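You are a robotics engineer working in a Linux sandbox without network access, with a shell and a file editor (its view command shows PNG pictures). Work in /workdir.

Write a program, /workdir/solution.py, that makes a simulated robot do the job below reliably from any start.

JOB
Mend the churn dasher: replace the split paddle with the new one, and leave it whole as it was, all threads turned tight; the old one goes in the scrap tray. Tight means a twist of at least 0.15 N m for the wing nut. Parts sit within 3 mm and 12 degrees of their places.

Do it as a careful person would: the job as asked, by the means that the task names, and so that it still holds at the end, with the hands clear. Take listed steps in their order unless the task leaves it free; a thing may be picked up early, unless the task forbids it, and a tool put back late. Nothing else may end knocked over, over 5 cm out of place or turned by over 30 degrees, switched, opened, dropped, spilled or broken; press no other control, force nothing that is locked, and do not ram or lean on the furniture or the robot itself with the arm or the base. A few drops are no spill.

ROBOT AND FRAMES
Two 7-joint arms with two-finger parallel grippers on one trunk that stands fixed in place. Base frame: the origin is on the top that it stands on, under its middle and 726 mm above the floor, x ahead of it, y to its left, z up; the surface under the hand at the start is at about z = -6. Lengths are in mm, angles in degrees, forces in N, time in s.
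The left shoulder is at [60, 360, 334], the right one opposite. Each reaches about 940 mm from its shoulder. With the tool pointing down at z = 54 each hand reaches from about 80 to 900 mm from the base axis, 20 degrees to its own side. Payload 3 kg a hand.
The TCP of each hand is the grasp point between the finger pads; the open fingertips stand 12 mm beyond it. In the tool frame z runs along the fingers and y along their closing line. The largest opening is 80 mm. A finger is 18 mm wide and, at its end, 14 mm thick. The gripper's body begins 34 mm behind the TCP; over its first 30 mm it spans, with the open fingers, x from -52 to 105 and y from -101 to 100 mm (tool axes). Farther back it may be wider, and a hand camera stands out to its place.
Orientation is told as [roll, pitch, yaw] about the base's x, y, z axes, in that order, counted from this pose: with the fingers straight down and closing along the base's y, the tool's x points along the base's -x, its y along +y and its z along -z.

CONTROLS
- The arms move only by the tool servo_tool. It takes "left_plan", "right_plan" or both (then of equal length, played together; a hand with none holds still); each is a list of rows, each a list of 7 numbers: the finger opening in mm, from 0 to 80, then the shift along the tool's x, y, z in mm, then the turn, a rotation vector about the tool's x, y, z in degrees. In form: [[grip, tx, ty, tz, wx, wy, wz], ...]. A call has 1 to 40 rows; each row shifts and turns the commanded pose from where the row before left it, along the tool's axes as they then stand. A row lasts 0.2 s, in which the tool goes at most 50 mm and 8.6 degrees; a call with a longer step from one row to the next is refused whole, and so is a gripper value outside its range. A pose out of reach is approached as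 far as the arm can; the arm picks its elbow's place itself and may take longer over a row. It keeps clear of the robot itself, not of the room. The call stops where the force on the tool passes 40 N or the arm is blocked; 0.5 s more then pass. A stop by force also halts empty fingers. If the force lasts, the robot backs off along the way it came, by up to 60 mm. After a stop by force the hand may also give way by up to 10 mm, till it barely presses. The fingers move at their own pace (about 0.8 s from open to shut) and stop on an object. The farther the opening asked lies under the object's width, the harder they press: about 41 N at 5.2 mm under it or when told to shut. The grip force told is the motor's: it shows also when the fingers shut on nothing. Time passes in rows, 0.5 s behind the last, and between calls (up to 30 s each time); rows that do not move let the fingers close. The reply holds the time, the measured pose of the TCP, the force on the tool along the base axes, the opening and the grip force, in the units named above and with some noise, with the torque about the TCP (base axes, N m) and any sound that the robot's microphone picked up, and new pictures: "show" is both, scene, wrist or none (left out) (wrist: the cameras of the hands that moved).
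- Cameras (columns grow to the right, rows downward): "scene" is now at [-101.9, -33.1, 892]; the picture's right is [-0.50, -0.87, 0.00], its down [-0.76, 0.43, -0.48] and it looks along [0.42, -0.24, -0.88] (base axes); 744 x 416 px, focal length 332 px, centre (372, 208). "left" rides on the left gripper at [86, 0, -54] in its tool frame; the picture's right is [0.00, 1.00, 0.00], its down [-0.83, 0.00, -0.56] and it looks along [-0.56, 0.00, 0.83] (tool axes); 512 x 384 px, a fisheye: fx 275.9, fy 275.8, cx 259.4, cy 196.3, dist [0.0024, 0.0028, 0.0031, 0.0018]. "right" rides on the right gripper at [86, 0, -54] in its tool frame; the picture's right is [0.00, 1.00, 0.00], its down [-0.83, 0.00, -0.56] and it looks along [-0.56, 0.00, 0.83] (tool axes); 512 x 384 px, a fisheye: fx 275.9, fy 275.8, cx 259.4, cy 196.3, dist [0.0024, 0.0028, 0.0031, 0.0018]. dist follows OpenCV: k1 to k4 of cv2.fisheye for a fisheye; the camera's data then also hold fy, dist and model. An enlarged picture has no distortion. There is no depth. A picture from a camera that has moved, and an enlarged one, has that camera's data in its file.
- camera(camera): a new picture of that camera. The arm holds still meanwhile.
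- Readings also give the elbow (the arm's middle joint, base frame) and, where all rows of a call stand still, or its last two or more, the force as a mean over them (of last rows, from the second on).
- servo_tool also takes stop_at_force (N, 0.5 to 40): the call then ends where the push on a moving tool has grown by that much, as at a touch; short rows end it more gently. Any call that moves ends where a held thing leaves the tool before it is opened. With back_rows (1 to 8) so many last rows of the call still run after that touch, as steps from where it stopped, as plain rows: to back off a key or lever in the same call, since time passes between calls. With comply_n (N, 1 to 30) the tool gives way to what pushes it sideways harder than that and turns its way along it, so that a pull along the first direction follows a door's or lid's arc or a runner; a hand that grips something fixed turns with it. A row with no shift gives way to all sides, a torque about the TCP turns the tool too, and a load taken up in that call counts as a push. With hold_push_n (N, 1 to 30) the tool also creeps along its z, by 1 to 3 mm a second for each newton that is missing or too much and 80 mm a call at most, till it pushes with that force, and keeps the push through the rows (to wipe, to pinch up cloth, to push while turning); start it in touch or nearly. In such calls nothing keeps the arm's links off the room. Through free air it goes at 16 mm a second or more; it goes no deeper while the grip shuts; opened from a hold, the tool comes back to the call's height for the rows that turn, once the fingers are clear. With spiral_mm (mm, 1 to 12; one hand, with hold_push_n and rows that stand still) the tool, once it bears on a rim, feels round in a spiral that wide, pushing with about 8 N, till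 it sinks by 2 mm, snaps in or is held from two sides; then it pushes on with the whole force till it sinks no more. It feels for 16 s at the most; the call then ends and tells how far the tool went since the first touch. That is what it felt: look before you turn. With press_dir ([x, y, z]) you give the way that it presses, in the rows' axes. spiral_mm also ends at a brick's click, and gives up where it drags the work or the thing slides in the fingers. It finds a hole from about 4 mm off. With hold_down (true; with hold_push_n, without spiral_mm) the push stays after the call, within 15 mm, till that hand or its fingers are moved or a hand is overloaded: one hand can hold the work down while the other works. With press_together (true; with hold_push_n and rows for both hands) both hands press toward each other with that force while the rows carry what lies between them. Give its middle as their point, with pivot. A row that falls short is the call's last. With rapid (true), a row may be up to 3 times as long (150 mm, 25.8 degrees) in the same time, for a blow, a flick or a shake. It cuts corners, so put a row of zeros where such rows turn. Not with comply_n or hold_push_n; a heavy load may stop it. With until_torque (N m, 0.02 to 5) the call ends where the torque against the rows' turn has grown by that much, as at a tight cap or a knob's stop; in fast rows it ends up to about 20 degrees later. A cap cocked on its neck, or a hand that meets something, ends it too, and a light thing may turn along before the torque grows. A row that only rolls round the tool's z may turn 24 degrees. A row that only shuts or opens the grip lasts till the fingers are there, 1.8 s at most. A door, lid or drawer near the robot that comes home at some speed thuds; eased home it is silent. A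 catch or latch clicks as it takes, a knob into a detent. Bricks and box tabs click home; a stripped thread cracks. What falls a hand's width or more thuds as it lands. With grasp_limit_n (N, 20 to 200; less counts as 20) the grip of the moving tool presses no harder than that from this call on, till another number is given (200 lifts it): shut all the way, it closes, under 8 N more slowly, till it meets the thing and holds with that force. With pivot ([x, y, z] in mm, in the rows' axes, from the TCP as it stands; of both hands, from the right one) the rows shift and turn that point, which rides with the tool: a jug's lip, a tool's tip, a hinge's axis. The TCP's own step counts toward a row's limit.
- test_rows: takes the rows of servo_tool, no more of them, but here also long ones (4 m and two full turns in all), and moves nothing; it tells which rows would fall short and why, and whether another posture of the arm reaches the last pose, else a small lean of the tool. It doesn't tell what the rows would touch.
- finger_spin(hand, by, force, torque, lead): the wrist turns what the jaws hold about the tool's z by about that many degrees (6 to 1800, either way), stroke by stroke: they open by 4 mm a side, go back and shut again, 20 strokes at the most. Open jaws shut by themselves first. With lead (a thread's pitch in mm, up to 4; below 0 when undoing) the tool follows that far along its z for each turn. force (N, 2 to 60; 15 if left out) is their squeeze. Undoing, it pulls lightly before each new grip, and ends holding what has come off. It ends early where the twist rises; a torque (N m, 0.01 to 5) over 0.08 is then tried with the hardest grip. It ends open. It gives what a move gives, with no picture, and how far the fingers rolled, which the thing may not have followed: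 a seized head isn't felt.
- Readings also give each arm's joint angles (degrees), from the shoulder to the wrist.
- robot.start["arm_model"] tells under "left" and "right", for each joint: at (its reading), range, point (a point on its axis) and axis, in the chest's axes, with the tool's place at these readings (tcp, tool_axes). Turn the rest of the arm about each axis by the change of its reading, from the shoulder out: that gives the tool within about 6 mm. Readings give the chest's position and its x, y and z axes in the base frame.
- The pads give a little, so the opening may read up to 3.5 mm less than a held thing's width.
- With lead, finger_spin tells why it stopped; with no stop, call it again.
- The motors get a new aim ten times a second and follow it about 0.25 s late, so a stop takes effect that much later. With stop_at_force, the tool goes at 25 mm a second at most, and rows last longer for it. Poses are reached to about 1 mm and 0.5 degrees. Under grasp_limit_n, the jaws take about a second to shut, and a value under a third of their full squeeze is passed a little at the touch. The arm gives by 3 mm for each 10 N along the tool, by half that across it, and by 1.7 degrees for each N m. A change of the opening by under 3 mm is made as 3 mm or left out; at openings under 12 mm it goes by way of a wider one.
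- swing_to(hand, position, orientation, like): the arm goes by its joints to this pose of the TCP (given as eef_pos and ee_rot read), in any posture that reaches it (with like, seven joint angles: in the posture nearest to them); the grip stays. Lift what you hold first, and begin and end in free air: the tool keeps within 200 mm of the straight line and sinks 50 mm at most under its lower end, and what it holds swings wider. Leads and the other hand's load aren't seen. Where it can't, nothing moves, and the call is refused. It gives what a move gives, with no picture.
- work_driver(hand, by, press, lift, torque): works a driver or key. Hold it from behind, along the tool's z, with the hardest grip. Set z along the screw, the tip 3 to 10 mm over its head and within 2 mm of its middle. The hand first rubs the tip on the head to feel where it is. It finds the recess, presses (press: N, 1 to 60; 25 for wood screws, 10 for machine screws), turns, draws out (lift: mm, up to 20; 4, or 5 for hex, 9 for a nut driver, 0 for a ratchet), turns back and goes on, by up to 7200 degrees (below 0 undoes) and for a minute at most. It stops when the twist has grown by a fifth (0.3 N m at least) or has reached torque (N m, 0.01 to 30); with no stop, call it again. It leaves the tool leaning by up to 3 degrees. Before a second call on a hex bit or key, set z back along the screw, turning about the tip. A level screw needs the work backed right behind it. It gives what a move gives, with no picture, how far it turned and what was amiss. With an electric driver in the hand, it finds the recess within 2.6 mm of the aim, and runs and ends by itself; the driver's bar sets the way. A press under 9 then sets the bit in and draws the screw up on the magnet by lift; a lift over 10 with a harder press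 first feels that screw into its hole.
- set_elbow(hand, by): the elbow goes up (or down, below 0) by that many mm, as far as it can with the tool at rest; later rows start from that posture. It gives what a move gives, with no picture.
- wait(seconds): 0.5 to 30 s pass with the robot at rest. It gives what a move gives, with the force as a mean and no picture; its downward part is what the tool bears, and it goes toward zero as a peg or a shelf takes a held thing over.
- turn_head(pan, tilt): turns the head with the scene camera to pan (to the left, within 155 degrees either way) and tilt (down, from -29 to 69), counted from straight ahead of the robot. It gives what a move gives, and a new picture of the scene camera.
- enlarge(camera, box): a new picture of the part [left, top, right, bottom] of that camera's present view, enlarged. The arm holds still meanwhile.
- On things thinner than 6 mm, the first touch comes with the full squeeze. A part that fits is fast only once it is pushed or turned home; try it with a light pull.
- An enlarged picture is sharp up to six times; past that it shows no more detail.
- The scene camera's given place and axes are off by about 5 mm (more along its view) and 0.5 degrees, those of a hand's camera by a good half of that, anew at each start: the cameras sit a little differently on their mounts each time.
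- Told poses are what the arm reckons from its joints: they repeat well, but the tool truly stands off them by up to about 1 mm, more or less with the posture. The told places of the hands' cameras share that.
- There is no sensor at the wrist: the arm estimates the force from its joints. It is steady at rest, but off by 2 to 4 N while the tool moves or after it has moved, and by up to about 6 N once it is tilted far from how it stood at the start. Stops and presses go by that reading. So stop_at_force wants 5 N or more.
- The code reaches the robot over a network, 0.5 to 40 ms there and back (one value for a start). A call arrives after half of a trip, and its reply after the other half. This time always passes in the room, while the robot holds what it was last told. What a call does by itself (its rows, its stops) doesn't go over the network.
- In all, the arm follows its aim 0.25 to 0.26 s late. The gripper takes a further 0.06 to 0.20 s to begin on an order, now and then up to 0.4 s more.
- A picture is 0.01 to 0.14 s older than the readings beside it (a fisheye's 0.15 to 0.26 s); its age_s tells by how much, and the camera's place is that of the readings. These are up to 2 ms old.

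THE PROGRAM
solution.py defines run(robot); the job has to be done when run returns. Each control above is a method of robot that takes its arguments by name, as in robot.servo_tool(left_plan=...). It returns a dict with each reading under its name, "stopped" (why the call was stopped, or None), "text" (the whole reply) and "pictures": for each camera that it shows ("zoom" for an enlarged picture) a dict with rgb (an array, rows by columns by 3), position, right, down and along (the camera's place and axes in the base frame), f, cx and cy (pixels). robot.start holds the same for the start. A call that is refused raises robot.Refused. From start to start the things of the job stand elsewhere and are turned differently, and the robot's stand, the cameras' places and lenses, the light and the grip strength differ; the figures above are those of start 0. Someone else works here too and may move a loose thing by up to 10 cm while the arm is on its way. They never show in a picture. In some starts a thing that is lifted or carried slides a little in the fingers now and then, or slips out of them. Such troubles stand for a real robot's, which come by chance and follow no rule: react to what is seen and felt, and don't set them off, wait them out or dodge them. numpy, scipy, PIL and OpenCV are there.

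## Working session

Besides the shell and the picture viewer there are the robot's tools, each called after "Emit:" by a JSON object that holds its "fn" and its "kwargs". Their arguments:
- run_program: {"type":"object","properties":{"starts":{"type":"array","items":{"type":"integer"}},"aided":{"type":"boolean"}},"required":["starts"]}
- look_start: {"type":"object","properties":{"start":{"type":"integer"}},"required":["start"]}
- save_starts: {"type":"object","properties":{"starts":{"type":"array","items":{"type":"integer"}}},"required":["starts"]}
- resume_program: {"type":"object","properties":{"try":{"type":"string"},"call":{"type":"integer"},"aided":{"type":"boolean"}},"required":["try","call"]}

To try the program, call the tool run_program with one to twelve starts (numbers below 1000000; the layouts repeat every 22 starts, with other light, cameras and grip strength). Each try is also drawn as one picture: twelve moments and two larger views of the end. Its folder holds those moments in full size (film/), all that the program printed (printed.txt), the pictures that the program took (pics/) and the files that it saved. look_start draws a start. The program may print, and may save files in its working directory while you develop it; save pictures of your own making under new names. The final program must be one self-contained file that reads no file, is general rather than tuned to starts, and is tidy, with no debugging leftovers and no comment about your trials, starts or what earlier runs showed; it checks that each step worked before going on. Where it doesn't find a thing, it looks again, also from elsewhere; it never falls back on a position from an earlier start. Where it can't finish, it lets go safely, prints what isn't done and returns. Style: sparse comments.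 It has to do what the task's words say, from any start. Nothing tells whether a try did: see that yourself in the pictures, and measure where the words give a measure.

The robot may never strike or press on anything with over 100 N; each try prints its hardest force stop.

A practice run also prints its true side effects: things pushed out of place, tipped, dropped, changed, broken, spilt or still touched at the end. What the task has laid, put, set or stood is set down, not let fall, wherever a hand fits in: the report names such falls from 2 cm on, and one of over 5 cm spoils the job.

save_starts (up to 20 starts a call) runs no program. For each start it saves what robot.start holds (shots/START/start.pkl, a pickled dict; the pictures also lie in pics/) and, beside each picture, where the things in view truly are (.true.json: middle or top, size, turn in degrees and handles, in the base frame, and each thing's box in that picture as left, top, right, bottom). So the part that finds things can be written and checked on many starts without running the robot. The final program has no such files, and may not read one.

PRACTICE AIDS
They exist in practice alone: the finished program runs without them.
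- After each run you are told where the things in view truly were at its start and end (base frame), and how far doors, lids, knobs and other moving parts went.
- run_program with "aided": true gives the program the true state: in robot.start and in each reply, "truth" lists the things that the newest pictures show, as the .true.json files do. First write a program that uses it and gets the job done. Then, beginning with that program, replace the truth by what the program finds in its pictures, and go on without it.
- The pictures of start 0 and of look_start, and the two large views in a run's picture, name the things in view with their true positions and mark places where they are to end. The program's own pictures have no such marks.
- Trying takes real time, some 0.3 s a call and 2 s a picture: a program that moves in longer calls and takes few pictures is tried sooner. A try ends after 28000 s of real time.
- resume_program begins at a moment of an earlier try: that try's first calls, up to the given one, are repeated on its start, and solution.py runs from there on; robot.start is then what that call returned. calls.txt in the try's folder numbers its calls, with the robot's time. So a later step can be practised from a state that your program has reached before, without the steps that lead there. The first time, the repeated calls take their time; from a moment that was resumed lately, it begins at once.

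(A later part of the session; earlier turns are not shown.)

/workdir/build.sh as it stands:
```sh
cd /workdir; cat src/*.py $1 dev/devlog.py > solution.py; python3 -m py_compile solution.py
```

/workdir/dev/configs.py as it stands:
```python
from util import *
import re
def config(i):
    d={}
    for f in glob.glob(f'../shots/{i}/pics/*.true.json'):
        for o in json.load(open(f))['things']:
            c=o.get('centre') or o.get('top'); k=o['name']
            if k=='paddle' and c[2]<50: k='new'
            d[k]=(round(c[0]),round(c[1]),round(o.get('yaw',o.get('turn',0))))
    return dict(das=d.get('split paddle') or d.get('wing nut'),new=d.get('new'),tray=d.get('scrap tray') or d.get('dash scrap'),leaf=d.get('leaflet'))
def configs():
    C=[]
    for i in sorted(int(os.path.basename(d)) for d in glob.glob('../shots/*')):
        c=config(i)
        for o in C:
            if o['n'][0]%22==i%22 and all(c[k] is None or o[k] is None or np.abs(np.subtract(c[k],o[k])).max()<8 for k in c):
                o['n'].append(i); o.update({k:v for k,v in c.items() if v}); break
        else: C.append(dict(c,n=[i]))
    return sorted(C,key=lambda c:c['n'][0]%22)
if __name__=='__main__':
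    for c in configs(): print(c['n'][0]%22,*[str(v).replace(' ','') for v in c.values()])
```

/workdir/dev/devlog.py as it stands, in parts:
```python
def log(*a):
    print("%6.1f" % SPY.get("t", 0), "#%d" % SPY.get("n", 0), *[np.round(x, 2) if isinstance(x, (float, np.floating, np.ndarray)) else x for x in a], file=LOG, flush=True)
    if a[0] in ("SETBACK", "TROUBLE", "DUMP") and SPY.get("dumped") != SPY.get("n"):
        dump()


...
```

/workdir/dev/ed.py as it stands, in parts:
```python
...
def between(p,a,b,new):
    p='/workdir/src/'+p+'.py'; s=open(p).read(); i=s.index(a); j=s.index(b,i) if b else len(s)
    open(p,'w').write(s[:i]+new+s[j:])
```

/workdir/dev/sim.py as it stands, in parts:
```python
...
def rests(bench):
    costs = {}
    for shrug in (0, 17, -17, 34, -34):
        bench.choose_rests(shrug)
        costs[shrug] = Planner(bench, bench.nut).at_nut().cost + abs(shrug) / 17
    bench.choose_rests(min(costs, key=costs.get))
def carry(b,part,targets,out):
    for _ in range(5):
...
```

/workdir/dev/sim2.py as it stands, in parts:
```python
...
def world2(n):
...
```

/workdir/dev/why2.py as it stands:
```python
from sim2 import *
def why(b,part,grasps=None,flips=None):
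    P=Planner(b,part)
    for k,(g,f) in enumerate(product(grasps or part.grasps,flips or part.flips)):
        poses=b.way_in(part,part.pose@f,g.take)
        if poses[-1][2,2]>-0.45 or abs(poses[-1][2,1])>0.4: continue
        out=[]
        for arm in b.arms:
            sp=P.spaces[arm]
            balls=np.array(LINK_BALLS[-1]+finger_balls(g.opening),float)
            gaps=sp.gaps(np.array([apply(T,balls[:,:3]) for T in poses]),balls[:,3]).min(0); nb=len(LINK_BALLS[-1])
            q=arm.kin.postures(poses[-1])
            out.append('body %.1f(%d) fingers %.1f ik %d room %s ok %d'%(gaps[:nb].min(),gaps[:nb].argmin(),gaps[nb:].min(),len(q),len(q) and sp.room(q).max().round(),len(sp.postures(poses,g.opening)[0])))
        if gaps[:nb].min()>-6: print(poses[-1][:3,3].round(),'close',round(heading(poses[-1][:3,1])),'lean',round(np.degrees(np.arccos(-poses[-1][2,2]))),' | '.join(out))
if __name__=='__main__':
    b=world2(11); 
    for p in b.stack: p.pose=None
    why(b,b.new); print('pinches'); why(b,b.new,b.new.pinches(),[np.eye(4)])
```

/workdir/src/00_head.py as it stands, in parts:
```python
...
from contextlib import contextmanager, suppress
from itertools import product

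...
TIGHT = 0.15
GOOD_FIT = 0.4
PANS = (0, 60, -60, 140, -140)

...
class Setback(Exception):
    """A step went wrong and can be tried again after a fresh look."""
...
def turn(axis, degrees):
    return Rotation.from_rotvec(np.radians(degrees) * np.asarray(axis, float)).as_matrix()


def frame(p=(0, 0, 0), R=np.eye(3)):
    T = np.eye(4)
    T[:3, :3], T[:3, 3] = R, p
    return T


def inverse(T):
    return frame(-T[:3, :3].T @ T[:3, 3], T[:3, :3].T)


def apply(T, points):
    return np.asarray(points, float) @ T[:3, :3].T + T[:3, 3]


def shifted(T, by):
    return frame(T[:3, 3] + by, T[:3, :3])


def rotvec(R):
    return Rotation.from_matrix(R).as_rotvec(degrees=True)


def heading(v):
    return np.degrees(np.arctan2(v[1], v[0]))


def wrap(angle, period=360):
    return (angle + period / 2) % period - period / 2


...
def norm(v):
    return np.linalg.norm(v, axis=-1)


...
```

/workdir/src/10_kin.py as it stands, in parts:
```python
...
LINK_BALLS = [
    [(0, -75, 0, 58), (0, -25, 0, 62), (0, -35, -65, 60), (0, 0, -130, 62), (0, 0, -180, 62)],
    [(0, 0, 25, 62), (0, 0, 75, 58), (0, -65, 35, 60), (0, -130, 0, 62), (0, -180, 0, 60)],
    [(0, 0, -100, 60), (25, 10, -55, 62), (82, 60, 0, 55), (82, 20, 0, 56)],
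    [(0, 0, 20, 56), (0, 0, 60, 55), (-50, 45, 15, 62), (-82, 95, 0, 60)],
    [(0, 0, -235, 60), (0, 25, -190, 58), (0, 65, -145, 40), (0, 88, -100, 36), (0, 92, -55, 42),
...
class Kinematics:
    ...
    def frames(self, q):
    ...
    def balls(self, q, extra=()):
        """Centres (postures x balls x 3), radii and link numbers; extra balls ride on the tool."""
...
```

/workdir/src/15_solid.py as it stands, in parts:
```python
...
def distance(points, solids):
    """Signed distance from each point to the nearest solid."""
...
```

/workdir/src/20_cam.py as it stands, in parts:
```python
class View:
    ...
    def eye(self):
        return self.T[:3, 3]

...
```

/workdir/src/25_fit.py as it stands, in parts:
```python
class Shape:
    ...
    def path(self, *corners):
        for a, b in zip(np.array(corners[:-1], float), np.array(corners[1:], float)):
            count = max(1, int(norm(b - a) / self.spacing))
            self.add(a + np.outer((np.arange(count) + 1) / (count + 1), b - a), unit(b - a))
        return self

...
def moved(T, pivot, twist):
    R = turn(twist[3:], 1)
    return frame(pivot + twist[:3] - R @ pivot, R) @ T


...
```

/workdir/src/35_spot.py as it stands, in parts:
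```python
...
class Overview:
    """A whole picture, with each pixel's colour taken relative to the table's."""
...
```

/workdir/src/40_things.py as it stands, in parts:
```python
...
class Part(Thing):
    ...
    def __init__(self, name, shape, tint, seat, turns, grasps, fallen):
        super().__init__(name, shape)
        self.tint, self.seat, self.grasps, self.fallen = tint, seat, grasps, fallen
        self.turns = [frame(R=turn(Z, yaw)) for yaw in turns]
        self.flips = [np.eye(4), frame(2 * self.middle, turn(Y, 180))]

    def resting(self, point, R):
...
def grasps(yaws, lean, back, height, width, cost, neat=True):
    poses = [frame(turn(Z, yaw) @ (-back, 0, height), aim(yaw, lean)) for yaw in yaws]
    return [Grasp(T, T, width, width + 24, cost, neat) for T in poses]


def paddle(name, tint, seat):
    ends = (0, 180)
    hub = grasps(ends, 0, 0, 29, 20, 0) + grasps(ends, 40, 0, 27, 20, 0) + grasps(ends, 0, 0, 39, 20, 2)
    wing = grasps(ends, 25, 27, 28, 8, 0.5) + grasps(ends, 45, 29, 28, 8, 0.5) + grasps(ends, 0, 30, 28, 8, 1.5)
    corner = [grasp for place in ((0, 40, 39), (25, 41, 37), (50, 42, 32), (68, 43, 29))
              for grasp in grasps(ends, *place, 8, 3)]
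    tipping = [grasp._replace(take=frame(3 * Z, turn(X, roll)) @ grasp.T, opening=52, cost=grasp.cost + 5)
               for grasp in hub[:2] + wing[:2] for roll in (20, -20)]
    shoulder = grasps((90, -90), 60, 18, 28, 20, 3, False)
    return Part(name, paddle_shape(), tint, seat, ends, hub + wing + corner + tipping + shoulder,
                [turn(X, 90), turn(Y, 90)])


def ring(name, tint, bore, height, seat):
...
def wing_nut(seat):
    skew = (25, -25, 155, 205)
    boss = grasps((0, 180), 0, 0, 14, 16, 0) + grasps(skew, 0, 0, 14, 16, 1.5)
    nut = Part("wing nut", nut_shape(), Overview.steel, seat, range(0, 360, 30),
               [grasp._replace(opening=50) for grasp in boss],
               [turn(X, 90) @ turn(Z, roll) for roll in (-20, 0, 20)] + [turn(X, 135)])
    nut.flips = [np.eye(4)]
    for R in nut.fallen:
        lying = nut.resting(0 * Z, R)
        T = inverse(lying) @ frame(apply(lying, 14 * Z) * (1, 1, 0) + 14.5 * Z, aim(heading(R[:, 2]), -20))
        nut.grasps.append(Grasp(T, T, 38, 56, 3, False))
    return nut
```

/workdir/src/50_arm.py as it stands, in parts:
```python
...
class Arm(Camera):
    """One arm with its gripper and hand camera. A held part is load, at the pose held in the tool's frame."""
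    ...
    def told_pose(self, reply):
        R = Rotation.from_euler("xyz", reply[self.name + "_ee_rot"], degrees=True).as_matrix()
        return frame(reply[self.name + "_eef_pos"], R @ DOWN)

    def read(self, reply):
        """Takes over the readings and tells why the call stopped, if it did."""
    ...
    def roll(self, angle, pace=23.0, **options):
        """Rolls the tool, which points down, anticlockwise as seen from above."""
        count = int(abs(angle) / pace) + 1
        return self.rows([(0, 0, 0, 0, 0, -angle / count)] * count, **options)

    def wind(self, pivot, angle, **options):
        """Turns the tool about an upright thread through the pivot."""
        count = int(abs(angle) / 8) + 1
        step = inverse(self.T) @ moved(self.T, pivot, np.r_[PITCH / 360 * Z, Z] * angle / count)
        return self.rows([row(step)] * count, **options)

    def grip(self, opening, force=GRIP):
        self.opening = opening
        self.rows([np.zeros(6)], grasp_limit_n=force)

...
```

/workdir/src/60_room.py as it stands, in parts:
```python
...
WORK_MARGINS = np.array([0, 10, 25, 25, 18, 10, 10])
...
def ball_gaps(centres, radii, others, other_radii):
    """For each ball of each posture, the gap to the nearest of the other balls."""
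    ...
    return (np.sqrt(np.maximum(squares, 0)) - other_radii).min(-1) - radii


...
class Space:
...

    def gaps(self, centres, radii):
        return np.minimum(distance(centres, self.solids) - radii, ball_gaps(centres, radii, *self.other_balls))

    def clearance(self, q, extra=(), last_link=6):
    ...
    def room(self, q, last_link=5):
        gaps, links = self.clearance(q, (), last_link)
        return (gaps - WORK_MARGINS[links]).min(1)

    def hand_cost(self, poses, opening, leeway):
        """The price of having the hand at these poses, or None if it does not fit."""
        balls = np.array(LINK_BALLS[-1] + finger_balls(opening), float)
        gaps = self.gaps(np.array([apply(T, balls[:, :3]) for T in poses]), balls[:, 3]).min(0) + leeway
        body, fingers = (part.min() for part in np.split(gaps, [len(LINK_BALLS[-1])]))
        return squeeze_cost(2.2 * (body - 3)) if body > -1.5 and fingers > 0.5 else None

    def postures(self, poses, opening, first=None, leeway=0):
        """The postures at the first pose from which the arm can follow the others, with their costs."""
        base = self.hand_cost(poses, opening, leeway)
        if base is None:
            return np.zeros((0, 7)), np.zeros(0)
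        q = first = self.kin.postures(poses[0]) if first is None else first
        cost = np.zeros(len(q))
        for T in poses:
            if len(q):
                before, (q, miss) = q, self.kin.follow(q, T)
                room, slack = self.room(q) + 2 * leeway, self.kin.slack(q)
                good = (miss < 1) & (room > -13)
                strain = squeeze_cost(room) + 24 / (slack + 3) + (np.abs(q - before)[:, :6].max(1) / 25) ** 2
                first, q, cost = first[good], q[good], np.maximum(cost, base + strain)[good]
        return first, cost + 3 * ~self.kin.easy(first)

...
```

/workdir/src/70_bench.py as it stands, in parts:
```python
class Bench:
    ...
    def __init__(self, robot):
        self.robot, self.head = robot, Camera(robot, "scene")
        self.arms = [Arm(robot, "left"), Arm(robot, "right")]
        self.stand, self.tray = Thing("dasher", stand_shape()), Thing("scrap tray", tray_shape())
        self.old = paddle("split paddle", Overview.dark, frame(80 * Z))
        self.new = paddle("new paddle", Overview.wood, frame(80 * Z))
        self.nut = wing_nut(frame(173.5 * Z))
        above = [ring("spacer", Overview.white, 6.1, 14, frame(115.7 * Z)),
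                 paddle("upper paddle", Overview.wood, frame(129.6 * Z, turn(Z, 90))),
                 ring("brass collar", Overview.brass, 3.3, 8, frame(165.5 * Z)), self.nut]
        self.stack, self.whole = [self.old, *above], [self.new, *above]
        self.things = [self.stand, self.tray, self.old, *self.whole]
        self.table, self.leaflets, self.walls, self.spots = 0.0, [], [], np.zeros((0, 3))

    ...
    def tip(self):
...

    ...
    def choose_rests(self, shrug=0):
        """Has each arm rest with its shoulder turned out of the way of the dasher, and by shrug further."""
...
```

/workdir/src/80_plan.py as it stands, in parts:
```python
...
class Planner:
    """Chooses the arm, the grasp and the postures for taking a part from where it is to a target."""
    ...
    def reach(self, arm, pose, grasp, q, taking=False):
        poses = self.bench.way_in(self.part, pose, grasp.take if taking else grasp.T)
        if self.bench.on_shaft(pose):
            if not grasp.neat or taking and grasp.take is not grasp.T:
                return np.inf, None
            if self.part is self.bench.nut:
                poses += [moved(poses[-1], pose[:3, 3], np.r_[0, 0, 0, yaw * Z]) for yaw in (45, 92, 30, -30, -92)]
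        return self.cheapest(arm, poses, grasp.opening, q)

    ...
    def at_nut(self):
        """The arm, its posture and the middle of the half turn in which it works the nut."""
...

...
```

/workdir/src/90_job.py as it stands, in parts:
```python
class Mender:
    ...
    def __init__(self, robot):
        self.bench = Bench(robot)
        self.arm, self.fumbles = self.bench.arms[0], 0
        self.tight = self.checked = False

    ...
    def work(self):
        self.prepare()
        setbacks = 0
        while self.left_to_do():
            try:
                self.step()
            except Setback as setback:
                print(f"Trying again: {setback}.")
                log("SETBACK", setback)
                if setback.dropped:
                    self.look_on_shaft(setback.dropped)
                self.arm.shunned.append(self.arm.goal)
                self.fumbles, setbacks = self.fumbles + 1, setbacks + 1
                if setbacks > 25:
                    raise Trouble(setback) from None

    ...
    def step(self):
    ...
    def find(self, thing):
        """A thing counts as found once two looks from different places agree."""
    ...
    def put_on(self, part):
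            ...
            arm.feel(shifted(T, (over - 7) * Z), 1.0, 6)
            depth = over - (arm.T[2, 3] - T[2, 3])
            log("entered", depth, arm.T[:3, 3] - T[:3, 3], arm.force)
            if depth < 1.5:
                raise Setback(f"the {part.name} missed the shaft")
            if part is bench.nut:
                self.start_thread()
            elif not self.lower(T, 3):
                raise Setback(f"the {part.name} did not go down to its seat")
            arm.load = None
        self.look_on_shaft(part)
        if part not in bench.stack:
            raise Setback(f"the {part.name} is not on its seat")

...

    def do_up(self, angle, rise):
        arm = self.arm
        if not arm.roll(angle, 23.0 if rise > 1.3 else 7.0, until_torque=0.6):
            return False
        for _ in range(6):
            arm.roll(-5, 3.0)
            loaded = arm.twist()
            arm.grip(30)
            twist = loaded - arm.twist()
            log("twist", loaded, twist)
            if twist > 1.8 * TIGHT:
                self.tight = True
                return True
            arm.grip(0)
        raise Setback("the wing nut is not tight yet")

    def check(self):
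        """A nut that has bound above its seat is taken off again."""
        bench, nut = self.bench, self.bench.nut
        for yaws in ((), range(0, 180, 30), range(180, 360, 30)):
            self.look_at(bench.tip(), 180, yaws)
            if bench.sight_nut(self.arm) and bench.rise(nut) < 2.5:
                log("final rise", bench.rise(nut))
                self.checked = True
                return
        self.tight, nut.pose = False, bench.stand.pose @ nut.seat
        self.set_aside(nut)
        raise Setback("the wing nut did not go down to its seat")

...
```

```bash
cd /workdir; grep -v truth runs/034_start11/log.txt | awk '/plan new paddle/{f=1} f' | grep -B5 -A14 "gripped [0-9]\." | head -30| cut -c1-170; cat > dev/e22.py <<'E'
def run(robot):
    H='right'
    s=robot.start; log(s['text'][:900])
    a=Arm.__new__(Arm); a.name=H; T=a.told_pose(s); g=float(s[H+'_grip_width'])
    row=lambda v:[g,*map(float,T[:3,:3].T@v),0,0,0]
    log(robot.test_rows(right_plan=[row(-2*Z)]*12)['text'][:600])
    r=robot.servo_tool(right_plan=[row(-1*Z)]*4,show='both'); log(r['text'][:900])
    robot.enlarge(camera='scene',box=[230,130,450,330])
E
sh build.sh dev/e22.py
```

```text
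 547.8 #409 plan new paddle 18.6 right [40. -0. 39.] -1.0 [216.11 132.34  75.66]
 549.3 #410 swing right [  3.17  43.88  78.17 142.16 -61.86  49.75  28.3 ] 2.18 12.06 [  3.8  41.7  77.4 142.3 -60.   47.9  26.9]
 550.3 #411 swing right [  1.78  54.85  78.74 141.44 -73.73  56.65  35.  ] 2.85 15.77 [  2.5  52.   77.9 141.6 -71.8  54.1  34. ]
 552.1 #414 sight new paddle 0.97 [-0.11  0.1   0.04] -0.01
 554.1 #417 sight new paddle 0.94 [ 0.03 -0.09 -0.01] 0.01
 559.3 #421 gripped 7.2 [ 0.52 -0.63  2.51]
 563.8 #423 swing right [ -3.4   49.42  87.85 141.34 -63.75  58.24  30.71] 2.52 14.05 [ -3.1  46.9  87.5 141.3 -61.4  56.5  29.3]
 565.1 #424 swing right [  3.8   41.63  81.52 117.74 -46.85  64.24  15.  ] 2.55 12.04 [  4.5  39.3  80.  117.8 -44.3  62.9  13.3]
 566.2 #426 shaft 0.47 [215.8  132.72  -4.34] -87.41 2
 566.2 #426 tip 0.69 [-0.   -0.03 -0.01]
 567.3 #428 near/far 0.89 0.89
 567.3 #428 held new paddle 0.89 [ 0.46  0.12 -2.08] [-0.  -0.4  0. ]
 569.1 #430 hover [ 0.05 -0.29  4.94]
 569.8 #431 hover [ 0.25 -0.29  3.54]
 570.5 #432 hover [0.15 0.81 2.44]
 573.1 #433 entered 6.76 [-0.15  0.01 95.74] [-1.3 -0.5  0.9]
 579.3 #435 lowered True [-0.55 -0.19 -0.66] [-1.8  0.3  3.5]
 586.8 #439 sight new paddle 0.87 [-0.34 -0.38 -0.5 ] 0.23
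 586.8 #439 plan spacer 4.33 right [ 0.  0. 15.] -0.71 [215.8  132.68 111.36]
 589.5 #440 swing right [-10.52  39.77  84.48 124.79 -38.61  64.57  19.02] 2.21 11.39 [-10.3  37.6  83.7 125.  -36.4  63.2  17.4]
--
 625.6 #469 plan upper paddle 3.64 right [27. -0. 28.] -0.91 [216.25 132.08 125.26]
 628.2 #470 swing right [13.31 49.4  53.4  98.67 -5.12 66.99 63.57] 2.12 8.14 [14.8 48.2 51.5 98.4 -3.  67.2 62.5]
 629.4 #471 swing right [30.99 54.79 34.74 80.36 -8.37 66.15 59.  ] 0.93 3.21 [30.5 55.3 35.6 79.9 -9.3 66.7 59.6]
 631.6 #474 sight upper paddle 0.97 [ 0.02  0.34 -0.2 ] 0.02
 633.7 #477 sight upper paddle 0.95 [-0.11 -0.3  -0.11] -0.01
 638.5 #481 gripped 8.1 [-0.05 -0.53  0.14]
 643.7 #483 swing right [ 27.06  17.95  37.42 115.08  12.45  63.21  55.  ] 0.62 2.13 [ 27.6  17.6  36.8 115.2  12.7  63.3  54.8]
 644.7 #485 shaft 0.55 [216.6  132.19  -4.34] -87.79 2
 644.7 #485 tip 0.85 [-0.12 -0.   -0.01]
```

Emit:
{"fn": "resume_program", "kwargs": {"try": "034_start11", "call": 210, "aided": true}}

```text
start 11: the program ran to its end; ended at 320 s after 3 calls; force stops 0; side effects: none; picture: runs/037_start11/film.png
truly, at the start (base frame, mm): paddle middle [91.0, 45.0, 14.0], turned -80.0 degrees; spacer middle [216.0, 132.0, 118.0], turned -88.0 degrees; paddle middle [216.0, 132.0, 143.0], turned 2.0 degrees; brass collar middle [216.0, 132.0, 165.0], turned -88.0 degrees; wing nut middle [216.0, 132.0, 179.0], turned -88.0 degrees; split paddle middle [216.0, 132.0, 94.0], turned -88.0 degrees; dash scrap top [369.0, -310.0, 0.0], turned -97.0 degrees; leaflet middle [602.0, -92.0, 128.0], turned -92.0 degrees
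truly, at the end (base frame, mm): paddle middle [91.0, 45.0, 14.0], turned -80.0 degrees; spacer middle [250.0, -116.0, 3.0], turned -87.0 degrees; paddle middle [358.0, 235.0, 14.0], turned 2.0 degrees; brass collar middle [330.0, -36.0, 0.0], turned -78.0 degrees; wing nut middle [385.0, 73.0, 6.0], turned 55.0 degrees; split paddle middle [369.0, -310.0, 18.0], turned -96.0 degrees; dash scrap top [369.0, -310.0, 0.0], turned -97.0 degrees
```

Emit:
{"fn": "resume_program", "kwargs": {"try": "034_start140", "call": 37, "aided": true}}

```text
start 140: the program ran to its end; ended at 71 s after 3 calls; force stops 0; side effects: none; picture: runs/038_start140/film.png
truly, at the start (base frame, mm): paddle middle [363.0, 231.0, 15.0], turned -111.0 degrees; spacer middle [242.0, 414.0, 120.0], turned -88.0 degrees; paddle middle [242.0, 414.0, 145.0], turned 2.0 degrees; brass collar middle [242.0, 414.0, 167.0], turned -88.0 degrees; wing nut middle [242.0, 414.0, 181.0], turned -88.0 degrees; split paddle middle [242.0, 414.0, 95.0], turned -88.0 degrees; dash scrap top [216.0, -168.0, 1.0], turned -76.0 degrees; leaflet middle [560.0, 235.0, 130.0], turned -75.0 degrees
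truly, at the end (base frame, mm): paddle middle [363.0, 231.0, 15.0], turned -111.0 degrees; spacer middle [242.0, 414.0, 120.0], turned -88.0 degrees; paddle middle [242.0, 414.0, 145.0], turned 2.0 degrees; brass collar middle [242.0, 414.0, 167.0], turned -88.0 degrees; wing nut middle [242.0, 414.0, 181.0], turned -88.0 degrees; split paddle middle [242.0, 414.0, 95.0], turned -88.0 degrees; dash scrap top [216.0, -168.0, 1.0], turned -76.0 degrees; leaflet middle [560.0, 235.0, 130.0], turned -75.0 degrees
```

```bash
cd /workdir; cat runs/037*/log.txt runs/038*/log.txt | grep -v "^left\|chest\|elbow\|pan" | cut -c1-600
```

```text
   0.0 #0 t: 318.5
right_eef_pos: [85.2, 84.1, 36.7]
right_ee_rot: [-0.5, -0.2, 99.7]
right_force: [-1.3, -1.1, 1.8]
right_moment: [0.03, -0.01, 0.3]
right_grip_width: 31.9
right_grasp_force: 0.0
right_joint angles: [10.0, 57.1, 66.2, 138.7, -82.9, 51.0, 39.6]
right joints allow a turn about the tool's z of: [30.0, -10.0]
stopped in row 5 (right hand): the force on the tool changed by as much as was asked; the commanded pose now lies on the row's line, as far along as the to
   0.0 #1 every row is in reach
 319.9 #2 t: 319.9
right_eef_pos: [85.2, 84.2, 35.5]
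right_ee_rot: [-1.2, -0.3, 99.7]
right_force: [1.8, -1.9, 9.7]
right_moment: [0.23, -0.52, 0.14]
right_grip_width: 31.9
right_grasp_force: 0.0
right_joint angles: [10.5, 56.7, 65.9, 138.7, -83.7, 51.0, 40.4]
right joints allow a turn about the tool's z of: [30.0, -10.0]
 319.9 #3    truth paddle [91.0, 45.0, 14.0] -80.0; spacer [250.0, -116.0, 3.0] -87.0; paddle [358.0, 235.0, 14.0] 2.0; brass c [330.0, -36.0, 0.0] -78.0; wing nu [385.0, 73.0, 6.0] 55.0; split p [369.0, -310.0, 18.0] -96.0; dash sc None -97.0;
 319.9 #3 cpu 0.73
   0.0 #0 t: 69.8
right_eef_pos: [242.9, 413.6, 209.7]
right_ee_rot: [0.0, -0.1, 110.6]
right_force: [-1.7, -0.6, 0.7]
right_moment: [0.3, -0.25, 0.12]
right_grip_width: 49.9
right_grasp_force: 0.1
right_joint angles: [56.6, 69.7, 55.4, 41.2, -50.8, 84.7, -21.0]
right hand out of reach, approached as far as the arm can: row 3 (row 3: the arm would meet the other arm; short by 0.0 mm and 20.0 degrees)
right joints allow a turn about the tool's z of: [0.0, -120.0]
   0.0 #1 every row is in reach
  71.2 #2 t: 71.2
right_eef_pos: [242.6, 413.6, 205.1]
right_ee_rot: [0.0, -0.1, 110.8]
right_force: [-2.1, 0.7, -0.1]
right_moment: [0.19, -0.34, 0.17]
right_grip_width: 49.9
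right_grasp_force: 0.0
right_joint angles: [56.5, 70.0, 55.2, 41.6, -50.8, 84.2, -21.0]
right joints allow a turn about the tool's z of: [0.0, -120.0]
  71.2 #3    truth paddle [363.0, 231.0, 15.0] -111.0; spacer [242.0, 414.0, 120.0] -88.0; paddle [242.0, 414.0, 145.0] 2.0; brass c [242.0, 414.0, 167.0] -88.0; wing nu [242.0, 414.0, 181.0] -88.0; split p [242.0, 414.0, 95.0] -88.0; dash sc None -76.0;
  71.2 #3 cpu 0.54
```

```bash
cd /workdir; cat > dev/e22.py <<'E'
def run(robot):
    s=robot.start
    log([k for k in s])
    a=Arm.__new__(Arm); a.name='right'; T=a.told_pose(s)
    row=lambda v:[50.,*map(float,T[:3,:3].T@v),0,0,0]
    r=robot.servo_tool(right_plan=[[50,0,0,0,0,0,20.]]*3); T=a.told_pose(r)
    def probe(tag):
        out=[]
        for dz in (0,-25):
            for sgn in (1,-1):
                t=robot.test_rows(right_plan=[row(dz*Z)]+[[50,0,0,0,0,0,5.*sgn]]*39)['text']
                out.append(t[t.find('(row'):][:40] if '(row' in t else 'ok')
        log(tag,r['left_joint angles'][:2],r.get("right_joints allow a turn about the tool's z of"),out)
    probe('now')
    l=Arm.__new__(Arm); l.name='left'
    for d in (-8,16,8,8,8,8):
        TL=l.told_pose(r); step=inverse(TL)@moved(TL,np.array([60,360,334.]),np.r_[0,0,0,0,0,d/4])
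        r=robot.servo_tool(left_plan=[[80.,*map(float,step[:3,3]),*map(float,rotvec(step[:3,:3]))]]*4)
        probe(d)
E
sh build.sh dev/e22.py
```

```text
(no output)
```

Emit:
{"fn": "resume_program", "kwargs": {"try": "034_start140", "call": 37}}

```text
start 140: the program ran to its end; ended at 80 s after 35 calls; force stops 0; side effects: none; picture: runs/039_start140/film.png
truly, at the start (base frame, mm): paddle middle [363.0, 231.0, 15.0], turned -111.0 degrees; spacer middle [242.0, 414.0, 120.0], turned -88.0 degrees; paddle middle [242.0, 414.0, 145.0], turned 2.0 degrees; brass collar middle [242.0, 414.0, 167.0], turned -88.0 degrees; wing nut middle [242.0, 414.0, 181.0], turned -88.0 degrees; split paddle middle [242.0, 414.0, 95.0], turned -88.0 degrees; dash scrap top [216.0, -168.0, 1.0], turned -76.0 degrees; leaflet middle [560.0, 235.0, 130.0], turned -75.0 degrees
truly, at the end (base frame, mm): paddle middle [363.0, 231.0, 15.0], turned -111.0 degrees; spacer middle [242.0, 414.0, 120.0], turned -88.0 degrees; paddle middle [242.0, 414.0, 145.0], turned 2.0 degrees; brass collar middle [242.0, 414.0, 167.0], turned -88.0 degrees; wing nut middle [242.0, 414.0, 181.0], turned -88.0 degrees; split paddle middle [242.0, 414.0, 95.0], turned -88.0 degrees; dash scrap top [216.0, -168.0, 1.0], turned -76.0 degrees; leaflet middle [560.0, 235.0, 130.0], turned -75.0 degrees
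```

```bash
cd /workdir; cat runs/039*/log.txt | cut -c1-700
```

```text
   0.0 #0 ['stopped', 'text', 't', 'left_eef_pos', 'left_ee_rot', 'left_force', 'left_moment', 'left_grip_width', 'left_grasp_force', 'left_joint angles', 'left_elbow', 'right_eef_pos', 'right_ee_rot', 'right_force', 'right_moment', 'right_grip_width', 'right_grasp_force', 'right_joint angles', 'right_elbow', 'right hand out of reach, approached as far as the arm can', "right joints allow a turn about the tool's z of", 'chest position', 'chest axes', 'head pan, tilt', 'pictures', 'arm_model']
  70.5 #5 now [17.5, -34.9] None ['(row 2: the arm would meet the other arm', '(row 26: the arm would meet the other ar', '(row 3: the arm would meet the other arm', '(row 26: the arm would meet the other ar']
  72.0 #10 -8 [16.5, -35.0] None ['(row 2: the arm would meet the other arm', '(row 27: the arm would meet the other ar', '(row 3: the arm would meet the other arm', '(row 27: the arm would meet the other ar']
  73.5 #15 16 [9.6, -35.2] None ['(row 4: the arm would meet the other arm', '(row 40: joint 7 at its end (1 is at the', '(row 5: the arm would meet the other arm', 'ok']
  75.0 #20 8 [6.2, -35.4] None ['(row 5: the arm would meet the other arm', '(row 40: joint 7 at its end (1 is at the', '(row 30: the arm would meet the other ar', 'ok']
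  76.5 #25 8 [2.7, -35.2] None ['(row 31: the arm would meet the other ar', '(row 40: joint 7 at its end (1 is at the', '(row 29: the arm would meet the other ar', 'ok']
  78.0 #30 8 [-0.7, -34.9] None ['(row 30: the arm would meet the other ar', '(row 40: joint 7 at its end (1 is at the', '(row 1: the arm would meet the other arm', '(row 1: the arm would meet the other arm']
  79.5 #35 8 [-4.2, -34.9] None ['(row 30: the arm would meet the other ar', '(row 40: joint 7 at its end (1 is at the', '(row 1: the arm would meet the other arm', '(row 1: the arm would meet the other arm']
  79.5 #35 cpu 0.46
```

Emit:
{"fn": "save_starts", "kwargs": {"starts": [160,161,162,163,164,165,166,167,168,169,170,171,172,173,174,175,176,177,178,179]}}

```text
shots/160: start.pkl, pics/000_scene.true.json, pics/000_right.true.json, pics/000_left.true.json
shots/161: start.pkl, pics/000_scene.true.json, pics/000_right.true.json, pics/000_left.true.json
shots/162: start.pkl, pics/000_scene.true.json, pics/000_right.true.json, pics/000_left.true.json
shots/163: start.pkl, pics/000_scene.true.json, pics/000_right.true.json, pics/000_left.true.json
shots/164: start.pkl, pics/000_scene.true.json, pics/000_right.true.json, pics/000_left.true.json
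shots/165: start.pkl, pics/000_scene.true.json, pics/000_right.true.json, pics/000_left.true.json
shots/166: start.pkl, pics/000_scene.true.json, pics/000_right.true.json, pics/000_left.true.json
shots/167: start.pkl, pics/000_scene.true.json, pics/000_right.true.json, pics/000_left.true.json
shots/168: start.pkl, pics/000_scene.true.json, pics/000_right.true.json, pics/000_left.true.json
shots/169: start.pkl, pics/000_scene.true.json, pics/000_right.true.json, pics/000_left.true.json
shots/170: start.pkl, pics/000_scene.true.json, pics/000_right.true.json, pics/000_left.true.json
shots/171: start.pkl, pics/000_scene.true.json, pics/000_right.true.json, pics/000_left.true.json
shots/172: start.pkl, pics/000_scene.true.json, pics/000_right.true.json, pics/000_left.true.json
shots/173: start.pkl, pics/000_scene.true.json, pics/000_right.true.json, pics/000_left.true.json
shots/174: start.pkl, pics/000_scene.true.json, pics/000_right.true.json, pics/000_left.true.json
shots/175: start.pkl, pics/000_scene.true.json, pics/000_right.true.json, pics/000_left.true.json
shots/176: start.pkl, pics/000_scene.true.json, pics/000_right.true.json, pics/000_left.true.json
shots/177: start.pkl, pics/000_scene.true.json, pics/000_right.true.json, pics/000_left.true.json
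shots/178: start.pkl, pics/000_scene.true.json, pics/000_right.true.json, pics/000_left.true.json
shots/179: start.pkl, pics/000_scene.true.json, pics/000_right.true.json, pics/000_left.true.json
```

```bash
cd /workdir/dev; cat > t32.py <<'E'
from why2 import *
b=world2(140); L,R=b.arms
q0=np.array([56.6, 69.7, 55.4, 41.2, -50.8, 84.7, -21.0]); T=R.kin.frames(q0)[-1][0]; T=T@frame(R=turn(Z,60)); print(T[:3,3])
hb=np.array(LINK_BALLS[-1],float)
for q1,dz,ang in ((17.5,0,5),(17.5,0,-125),(17.5,-25,10),(17.5,-25,-125),(16.5,0,-130),(9.6,0,15),(9.6,-25,20),(6.2,0,20),(6.2,-25,145),(2.7,0,150),(2.7,-25,140),(-4.2,0,145)):
    c,r,l=L.kin.balls([q1,-35,0,60,0,110,0]); c=c[0]; out=[]
    for a in (ang-5*np.sign(ang),ang):
        P=apply(shifted(T,dz*Z)@frame(R=turn(Z,a)),hb[:,:3]); G=norm(P[:,None]-c)-hb[:,3:]-r; i,j=np.unravel_index(G.argmin(),G.shape); out.append('%.0f (hand %s, other %d)'%(G.min(),hb[i],j))
    worst=min((norm(apply(shifted(T,dz*Z)@frame(R=turn(Z,a)),hb[:,:3])[:,None]-c)-hb[:,3:]-r).min() for a in np.linspace(0,ang-5*np.sign(ang),30))
    print(q1,dz,ang,*out,'passed',worst.round())
E
python3 t32.py; python3 configs.py | awk '{print $1,$2,$NF}' | tr '\n' ';'
```

```text
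[242.94993231 413.47032178 210.46939102]
17.5 0 5 24 (hand [   0.   65. -125.   30.], other 6) 29 (hand [   0.   65. -125.   30.], other 6) passed 24.0
17.5 0 -125 54 (hand [   0.    0. -135.   50.], other 6) 54 (hand [   0.    0. -135.   50.], other 6) passed -1.0
17.5 -25 10 31 (hand [   0.   65. -125.   30.], other 6) 36 (hand [   0.   65. -125.   30.], other 6) passed 27.0
17.5 -25 -125 54 (hand [   0.    0. -135.   50.], other 6) 54 (hand [   0.    0. -135.   50.], other 6) passed 8.0
16.5 0 -130 55 (hand [   0.    0. -135.   50.], other 6) 55 (hand [   0.    0. -135.   50.], other 6) passed 0.0
9.6 0 15 42 (hand [ 92.   0. -63.  20.], other 2) 39 (hand [ 92.   0. -63.  20.], other 2) passed 34.0
9.6 -25 20 35 (hand [ 92.   0. -63.  20.], other 3) 31 (hand [ 92.   0. -63.  20.], other 3) passed 35.0
6.2 0 20 37 (hand [ 92.   0. -63.  20.], other 2) 35 (hand [ 92.   0. -63.  20.], other 2) passed 37.0
6.2 -25 145 23 (hand [   0.  -92. -108.   14.], other 6) 21 (hand [   0.  -92. -108.   14.], other 6) passed 23.0
2.7 0 150 18 (hand [   0.  -92. -108.   14.], other 6) 18 (hand [   0.  -92. -108.   14.], other 6) passed 17.0
2.7 -25 140 25 (hand [   0.  -92. -108.   14.], other 5) 26 (hand [   0.  -92. -108.   14.], other 5) passed 24.0
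-4.2 0 145 22 (hand [   0.  -92. -108.   14.], other 5) 25 (hand [   0.  -92. -108.   14.], other 5) passed 20.0
0 (147,-93,-40) [0,110,132,154,176];1 (328,351,-128) [1,111,133,155,177];2 (110,-88,-39) [2,112,134,156,178];3 (124,-107,-41) [3,113,135,157,179];4 (353,399,-128) [4,158];4 (424,407,-128) [114,136];5 (242,121,-94) [5,115,137,159];6 (97,-97,-45) [6,116,138];6 (753,395,-135) [160];7 (275,367,-93) [7,117,139,161];8 (106,-96,-43) [8,118];8 (242,414,-88) [140,162];9 (287,274,-97) [9,119,141,163];10 (459,405,-133) [10];10 (388,403,-133) [120,142,164];11 (216,132,-88) [11,121,143,165];12 (225,198,-96) [12,100,144,166];12 (235,298,-96) [122];13 (217,105,-94) [13,101,123,145,167];14 (390,406,-132) [14,102,124,146,168];15 (123,-79,-38) [15,103,125,147,169];16 (228,152,-87) [16,104,126,148,170];17 (124,-99,-39) [17,105,127,149,171];18 (115,-87,-40) [18,106,128,150,172];19 (267,168,-93) [19,151,173];19 (271,268,-93) [107,129];20 (258,163,-94) [20,108,130,152,174];21 (70,-153,88) [21,109,131,153,175];
```

```bash
cd /workdir/dev; sed -i 's/T=T@frame(R=turn(Z,60));//' t32.py; python3 t32.py
```

```text
[242.94993231 413.47032178 210.46939102]
17.5 0 5 15 (hand [   0.   92. -108.   14.], other 5) 12 (hand [   0.   92. -108.   14.], other 5) passed 15.0
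17.5 0 -125 24 (hand [   0.  -65. -125.   30.], other 6) 20 (hand [   0.  -92. -108.   14.], other 6) passed 15.0
17.5 -25 10 19 (hand [   0.   65. -125.   30.], other 6) 16 (hand [   0.   65. -125.   30.], other 6) passed 19.0
17.5 -25 -125 27 (hand [   0.  -65. -125.   30.], other 6) 23 (hand [   0.  -65. -125.   30.], other 6) passed 22.0
16.5 0 -130 21 (hand [   0.  -92. -108.   14.], other 6) 15 (hand [   0.  -92. -108.   14.], other 6) passed 15.0
9.6 0 15 14 (hand [   0.   92. -108.   14.], other 5) 14 (hand [   0.   92. -108.   14.], other 6) passed 14.0
9.6 -25 20 21 (hand [   0.   92. -108.   14.], other 6) 19 (hand [   0.   92. -108.   14.], other 6) passed 21.0
6.2 0 20 16 (hand [   0.   92. -108.   14.], other 5) 15 (hand [   0.   92. -108.   14.], other 6) passed 16.0
6.2 -25 145 52 (hand [ 92.   0. -63.  20.], other 6) 55 (hand [   0.  -65. -125.   30.], other 5) passed 21.0
2.7 0 150 46 (hand [ 92.   0. -63.  20.], other 6) 50 (hand [   0.  -65. -125.   30.], other 5) passed 17.0
2.7 -25 140 51 (hand [ 92.   0. -63.  20.], other 6) 55 (hand [ 92.   0. -63.  20.], other 6) passed 25.0
-4.2 0 145 48 (hand [ 92.   0. -63.  20.], other 6) 53 (hand [ 92.   0. -63.  20.], other 6) passed 20.0
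```

```bash
cd /workdir && python3 - <<'E'
import sys; sys.path.insert(0,'dev'); from ed import *
sub('00_head',("GOOD_FIT = 0.4\n","PLAY = 7  # degrees that a paddle can turn on the square shaft\nGOOD_FIT = 0.4\n"))
sub('60_room',("""    def gaps(self, centres, radii):
        return np.minimum(distance(centres, self.solids) - radii, ball_gaps(centres, radii, *self.other_balls))
""","""    def gaps(self, centres, radii, berth=0):
        return np.minimum(distance(centres, self.solids) - radii, ball_gaps(centres, radii + berth, *self.other_balls))
"""),("for T in poses]), balls[:, 3]).min(0) + leeway","for T in poses]), balls[:, 3], 15).min(0) + leeway"))
sub('40_things',("""    corner = [grasp for place in ((0, 40, 39), (25, 41, 37), (50, 42, 32), (68, 43, 29))
              for grasp in grasps(ends, *place, 8, 3)]
""","""    corner = [grasp for place in ((0, 40, 39), (25, 41, 37), (50, 42, 32), (68, 43, 29))
              for grasp in grasps(ends, *place, 8, 3)] + grasps(ends, 0, 38, 42, 8, 4.5)
"""),
("""        self.flips = [np.eye(4), frame(2 * self.middle, turn(Y, 180))]
""","""        self.flips, self.sweeps = [np.eye(4), frame(2 * self.middle, turn(Y, 180))], ()
"""),("    nut.flips = [np.eye(4)]\n","    nut.flips, nut.sweeps = [np.eye(4)], (30, 60, 92, 45, 0, -30, -60, -92)\n"))
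sub('80_plan',("""            if self.part is self.bench.nut:
                poses += [moved(poses[-1], pose[:3, 3], np.r_[0, 0, 0, yaw * Z]) for yaw in (45, 92, 30, -30, -92)]
""","""            poses += [moved(poses[-1], pose[:3, 3], np.r_[0, 0, 0, yaw * Z]) for yaw in self.part.sweeps]
"""))
sub('70_bench',("""        above = [ring("spacer", Overview.white, 6.1, 14, frame(115.7 * Z)),
                 paddle("upper paddle", Overview.wood, frame(129.6 * Z, turn(Z, 90))),
""","""        self.upper = paddle("upper paddle", Overview.wood, frame(129.6 * Z, turn(Z, 90)))
        self.upper.sweeps = [PLAY]
        above = [ring("spacer", Overview.white, 6.1, 14, frame(115.7 * Z)), self.upper,
"""))
sub('90_job',("""        for shrug in (0, 17, -17, 34, -34):
            bench.choose_rests(shrug)
            costs[shrug] = Planner(bench, bench.nut).at_nut().cost + abs(shrug) / 17
        bench.choose_rests(min(costs, key=costs.get))
""","""        for shrug in range(-30, 31, 5):
            bench.choose_rests(shrug)
            costs[shrug] = Planner(bench, bench.nut).at_nut().cost + abs(shrug) / 30
        self.shrugs = cycle(sorted(costs, key=costs.get)[:3])
        bench.choose_rests(next(self.shrugs))
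"""),
("self.arm, self.fumbles = self.bench.arms[0], 0","self.arm, self.fumbles, self.shrugs = self.bench.arms[0], 0, cycle([0])"),
("""                if setbacks > 25:
""","""                if self.fumbles % 3 == 0:
                    self.bench.choose_rests(next(self.shrugs))
                if setbacks > 25:
"""),
("""                raise Setback(f"the {part.name} did not go down to its seat")
            arm.load = None
""","""                raise Setback(f"the {part.name} did not go down to its seat")
            arm.load = None
            if part is bench.upper:  # the nut will drag it the other way
                arm.wind(bench.tip(), PLAY)
"""))
between('90_job',"    def do_up(","    def check(",'''    def do_up(self, angle, rise):
        """The twist is the torque that goes when the fingers let go; it is taken well past the least asked."""
        arm, start = self.arm, heading(self.arm.T[:3, 0])
        arm.roll(angle, 23.0 if rise > 1.3 else 7.0, until_torque=0.6)
        turned = wrap(heading(arm.T[:3, 0]) - start + 90) - 90
        for _ in range(int((turned - angle) / 7)):
            arm.grip(0)
            arm.roll(-7, 3.0)
            loaded = arm.twist()
            arm.grip(30)
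            twist = loaded - arm.twist()
            log("twist", loaded, twist)
            self.tight = twist > 2.2 * TIGHT
            if self.tight:
                break
        return self.tight

''')
sub('00_head',("import product","import cycle, product"))
s=open('dev/sim.py').read().replace("(0, 17, -17, 34, -34)","range(-30,31,5)").replace("abs(shrug) / 17","abs(shrug) / 30").replace("    bench.choose_rests(min(","    if os.environ.get('V'): print({k:round(v,1) for k,v in costs.items()})\n    bench.choose_rests(min(")
open('dev/sim.py','w').write(s)
E
sh build.sh; cd dev; export OMP_NUM_THREADS=1 V=1; (DZ=0 timeout 280 python3 sim2.py 140 11 > /tmp/a.txt &  DZ=-10 timeout 280 python3 sim2.py 140 11  > /tmp/b.txt; wait); cat /tmp/a.txt /tmp/b.txt | sed 's/np.float64//g'
```

```text
{-30: inf, -25: inf, -20: (13.0), -15: inf, -10: inf, -5: inf, 0: inf, 5: inf, 10: inf, 15: inf, 20: (13.0), 25: (13.4), 30: inf}
140 55s [4, 24] | wing  r0 16 (r1+2/89 2/81) | brass r45 8 (2/120 3/104) | upper l45 9 (r3+3/101 2/60) | space l45 9 (2/63 1/39) | split r0 27 (r2+2/173 3/111) | new p r0 21 (3/102 1/39) | space r45 6 (1/192 2/72) | upper l45 7 (r2+3/67 2/60) | brass l45 6 (2/50 2/37) | wing  r0 18 (r3+2/80 3/85)
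{-30: (3.0), -25: (2.8), -20: (2.6), -15: (2.5), -10: (2.3), -5: (2.1), 0: (2.0), 5: (2.1), 10: (2.3), 15: (2.5), 20: (2.6), 25: (2.8), 30: (3.0)}
11 26s [24, 24] | wing  r0 5 (2/82 2/29) | brass r45 5 (2/72 2/34) | upper r25 5 (2/40 1/32) | space r45 6 (1/25 2/40) | split r25 6 (2/49 4/119) | new p r0 11 (2/73 2/33) | space r45 4 (2/28 2/59) | upper r25 3 (1/43 1/34) | brass r45 3 (2/40 2/29) | wing  r0 3 (2/78 2/29)
{-30: inf, -25: inf, -20: inf, -15: inf, -10: inf, -5: inf, 0: inf, 5: inf, 10: inf, 15: inf, 20: inf, 25: inf, 30: inf}
140 3s [-6, 24] | FAIL no hand can bring the wing nut to its place
{-30: (3.0), -25: (2.8), -20: (2.7), -15: (2.5), -10: (2.3), -5: (2.2), 0: (2.0), 5: (2.2), 10: (2.3), 15: (2.5), 20: (2.7), 25: (2.8), 30: (3.0)}
11 24s [24, 24] | wing  r0 5 (2/83 2/25) | brass r45 5 (2/79 2/34) | upper r25 5 (2/40 1/32) | space r45 6 (1/25 2/39) | split r25 6 (2/48 3/58) | new p r0 12 (4/127 2/34) | space r45 4 (2/30 2/58) | upper r25 3 (1/43 1/34) | brass r45 3 (2/40 2/29) | wing  r0 3 (2/77 2/33)
```

```bash
cd /workdir && python3 - <<'E'
import sys; sys.path.insert(0,'dev'); from ed import *
sub('60_room',("(room > -13)","(room > -16)"),("return (gaps - WORK_MARGINS[links]).min(1)","return (gaps - WORK_MARGINS[links] - 99 * (gaps < 0)).min(1)"))
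E
sh build.sh
```

```text
(no output)
```

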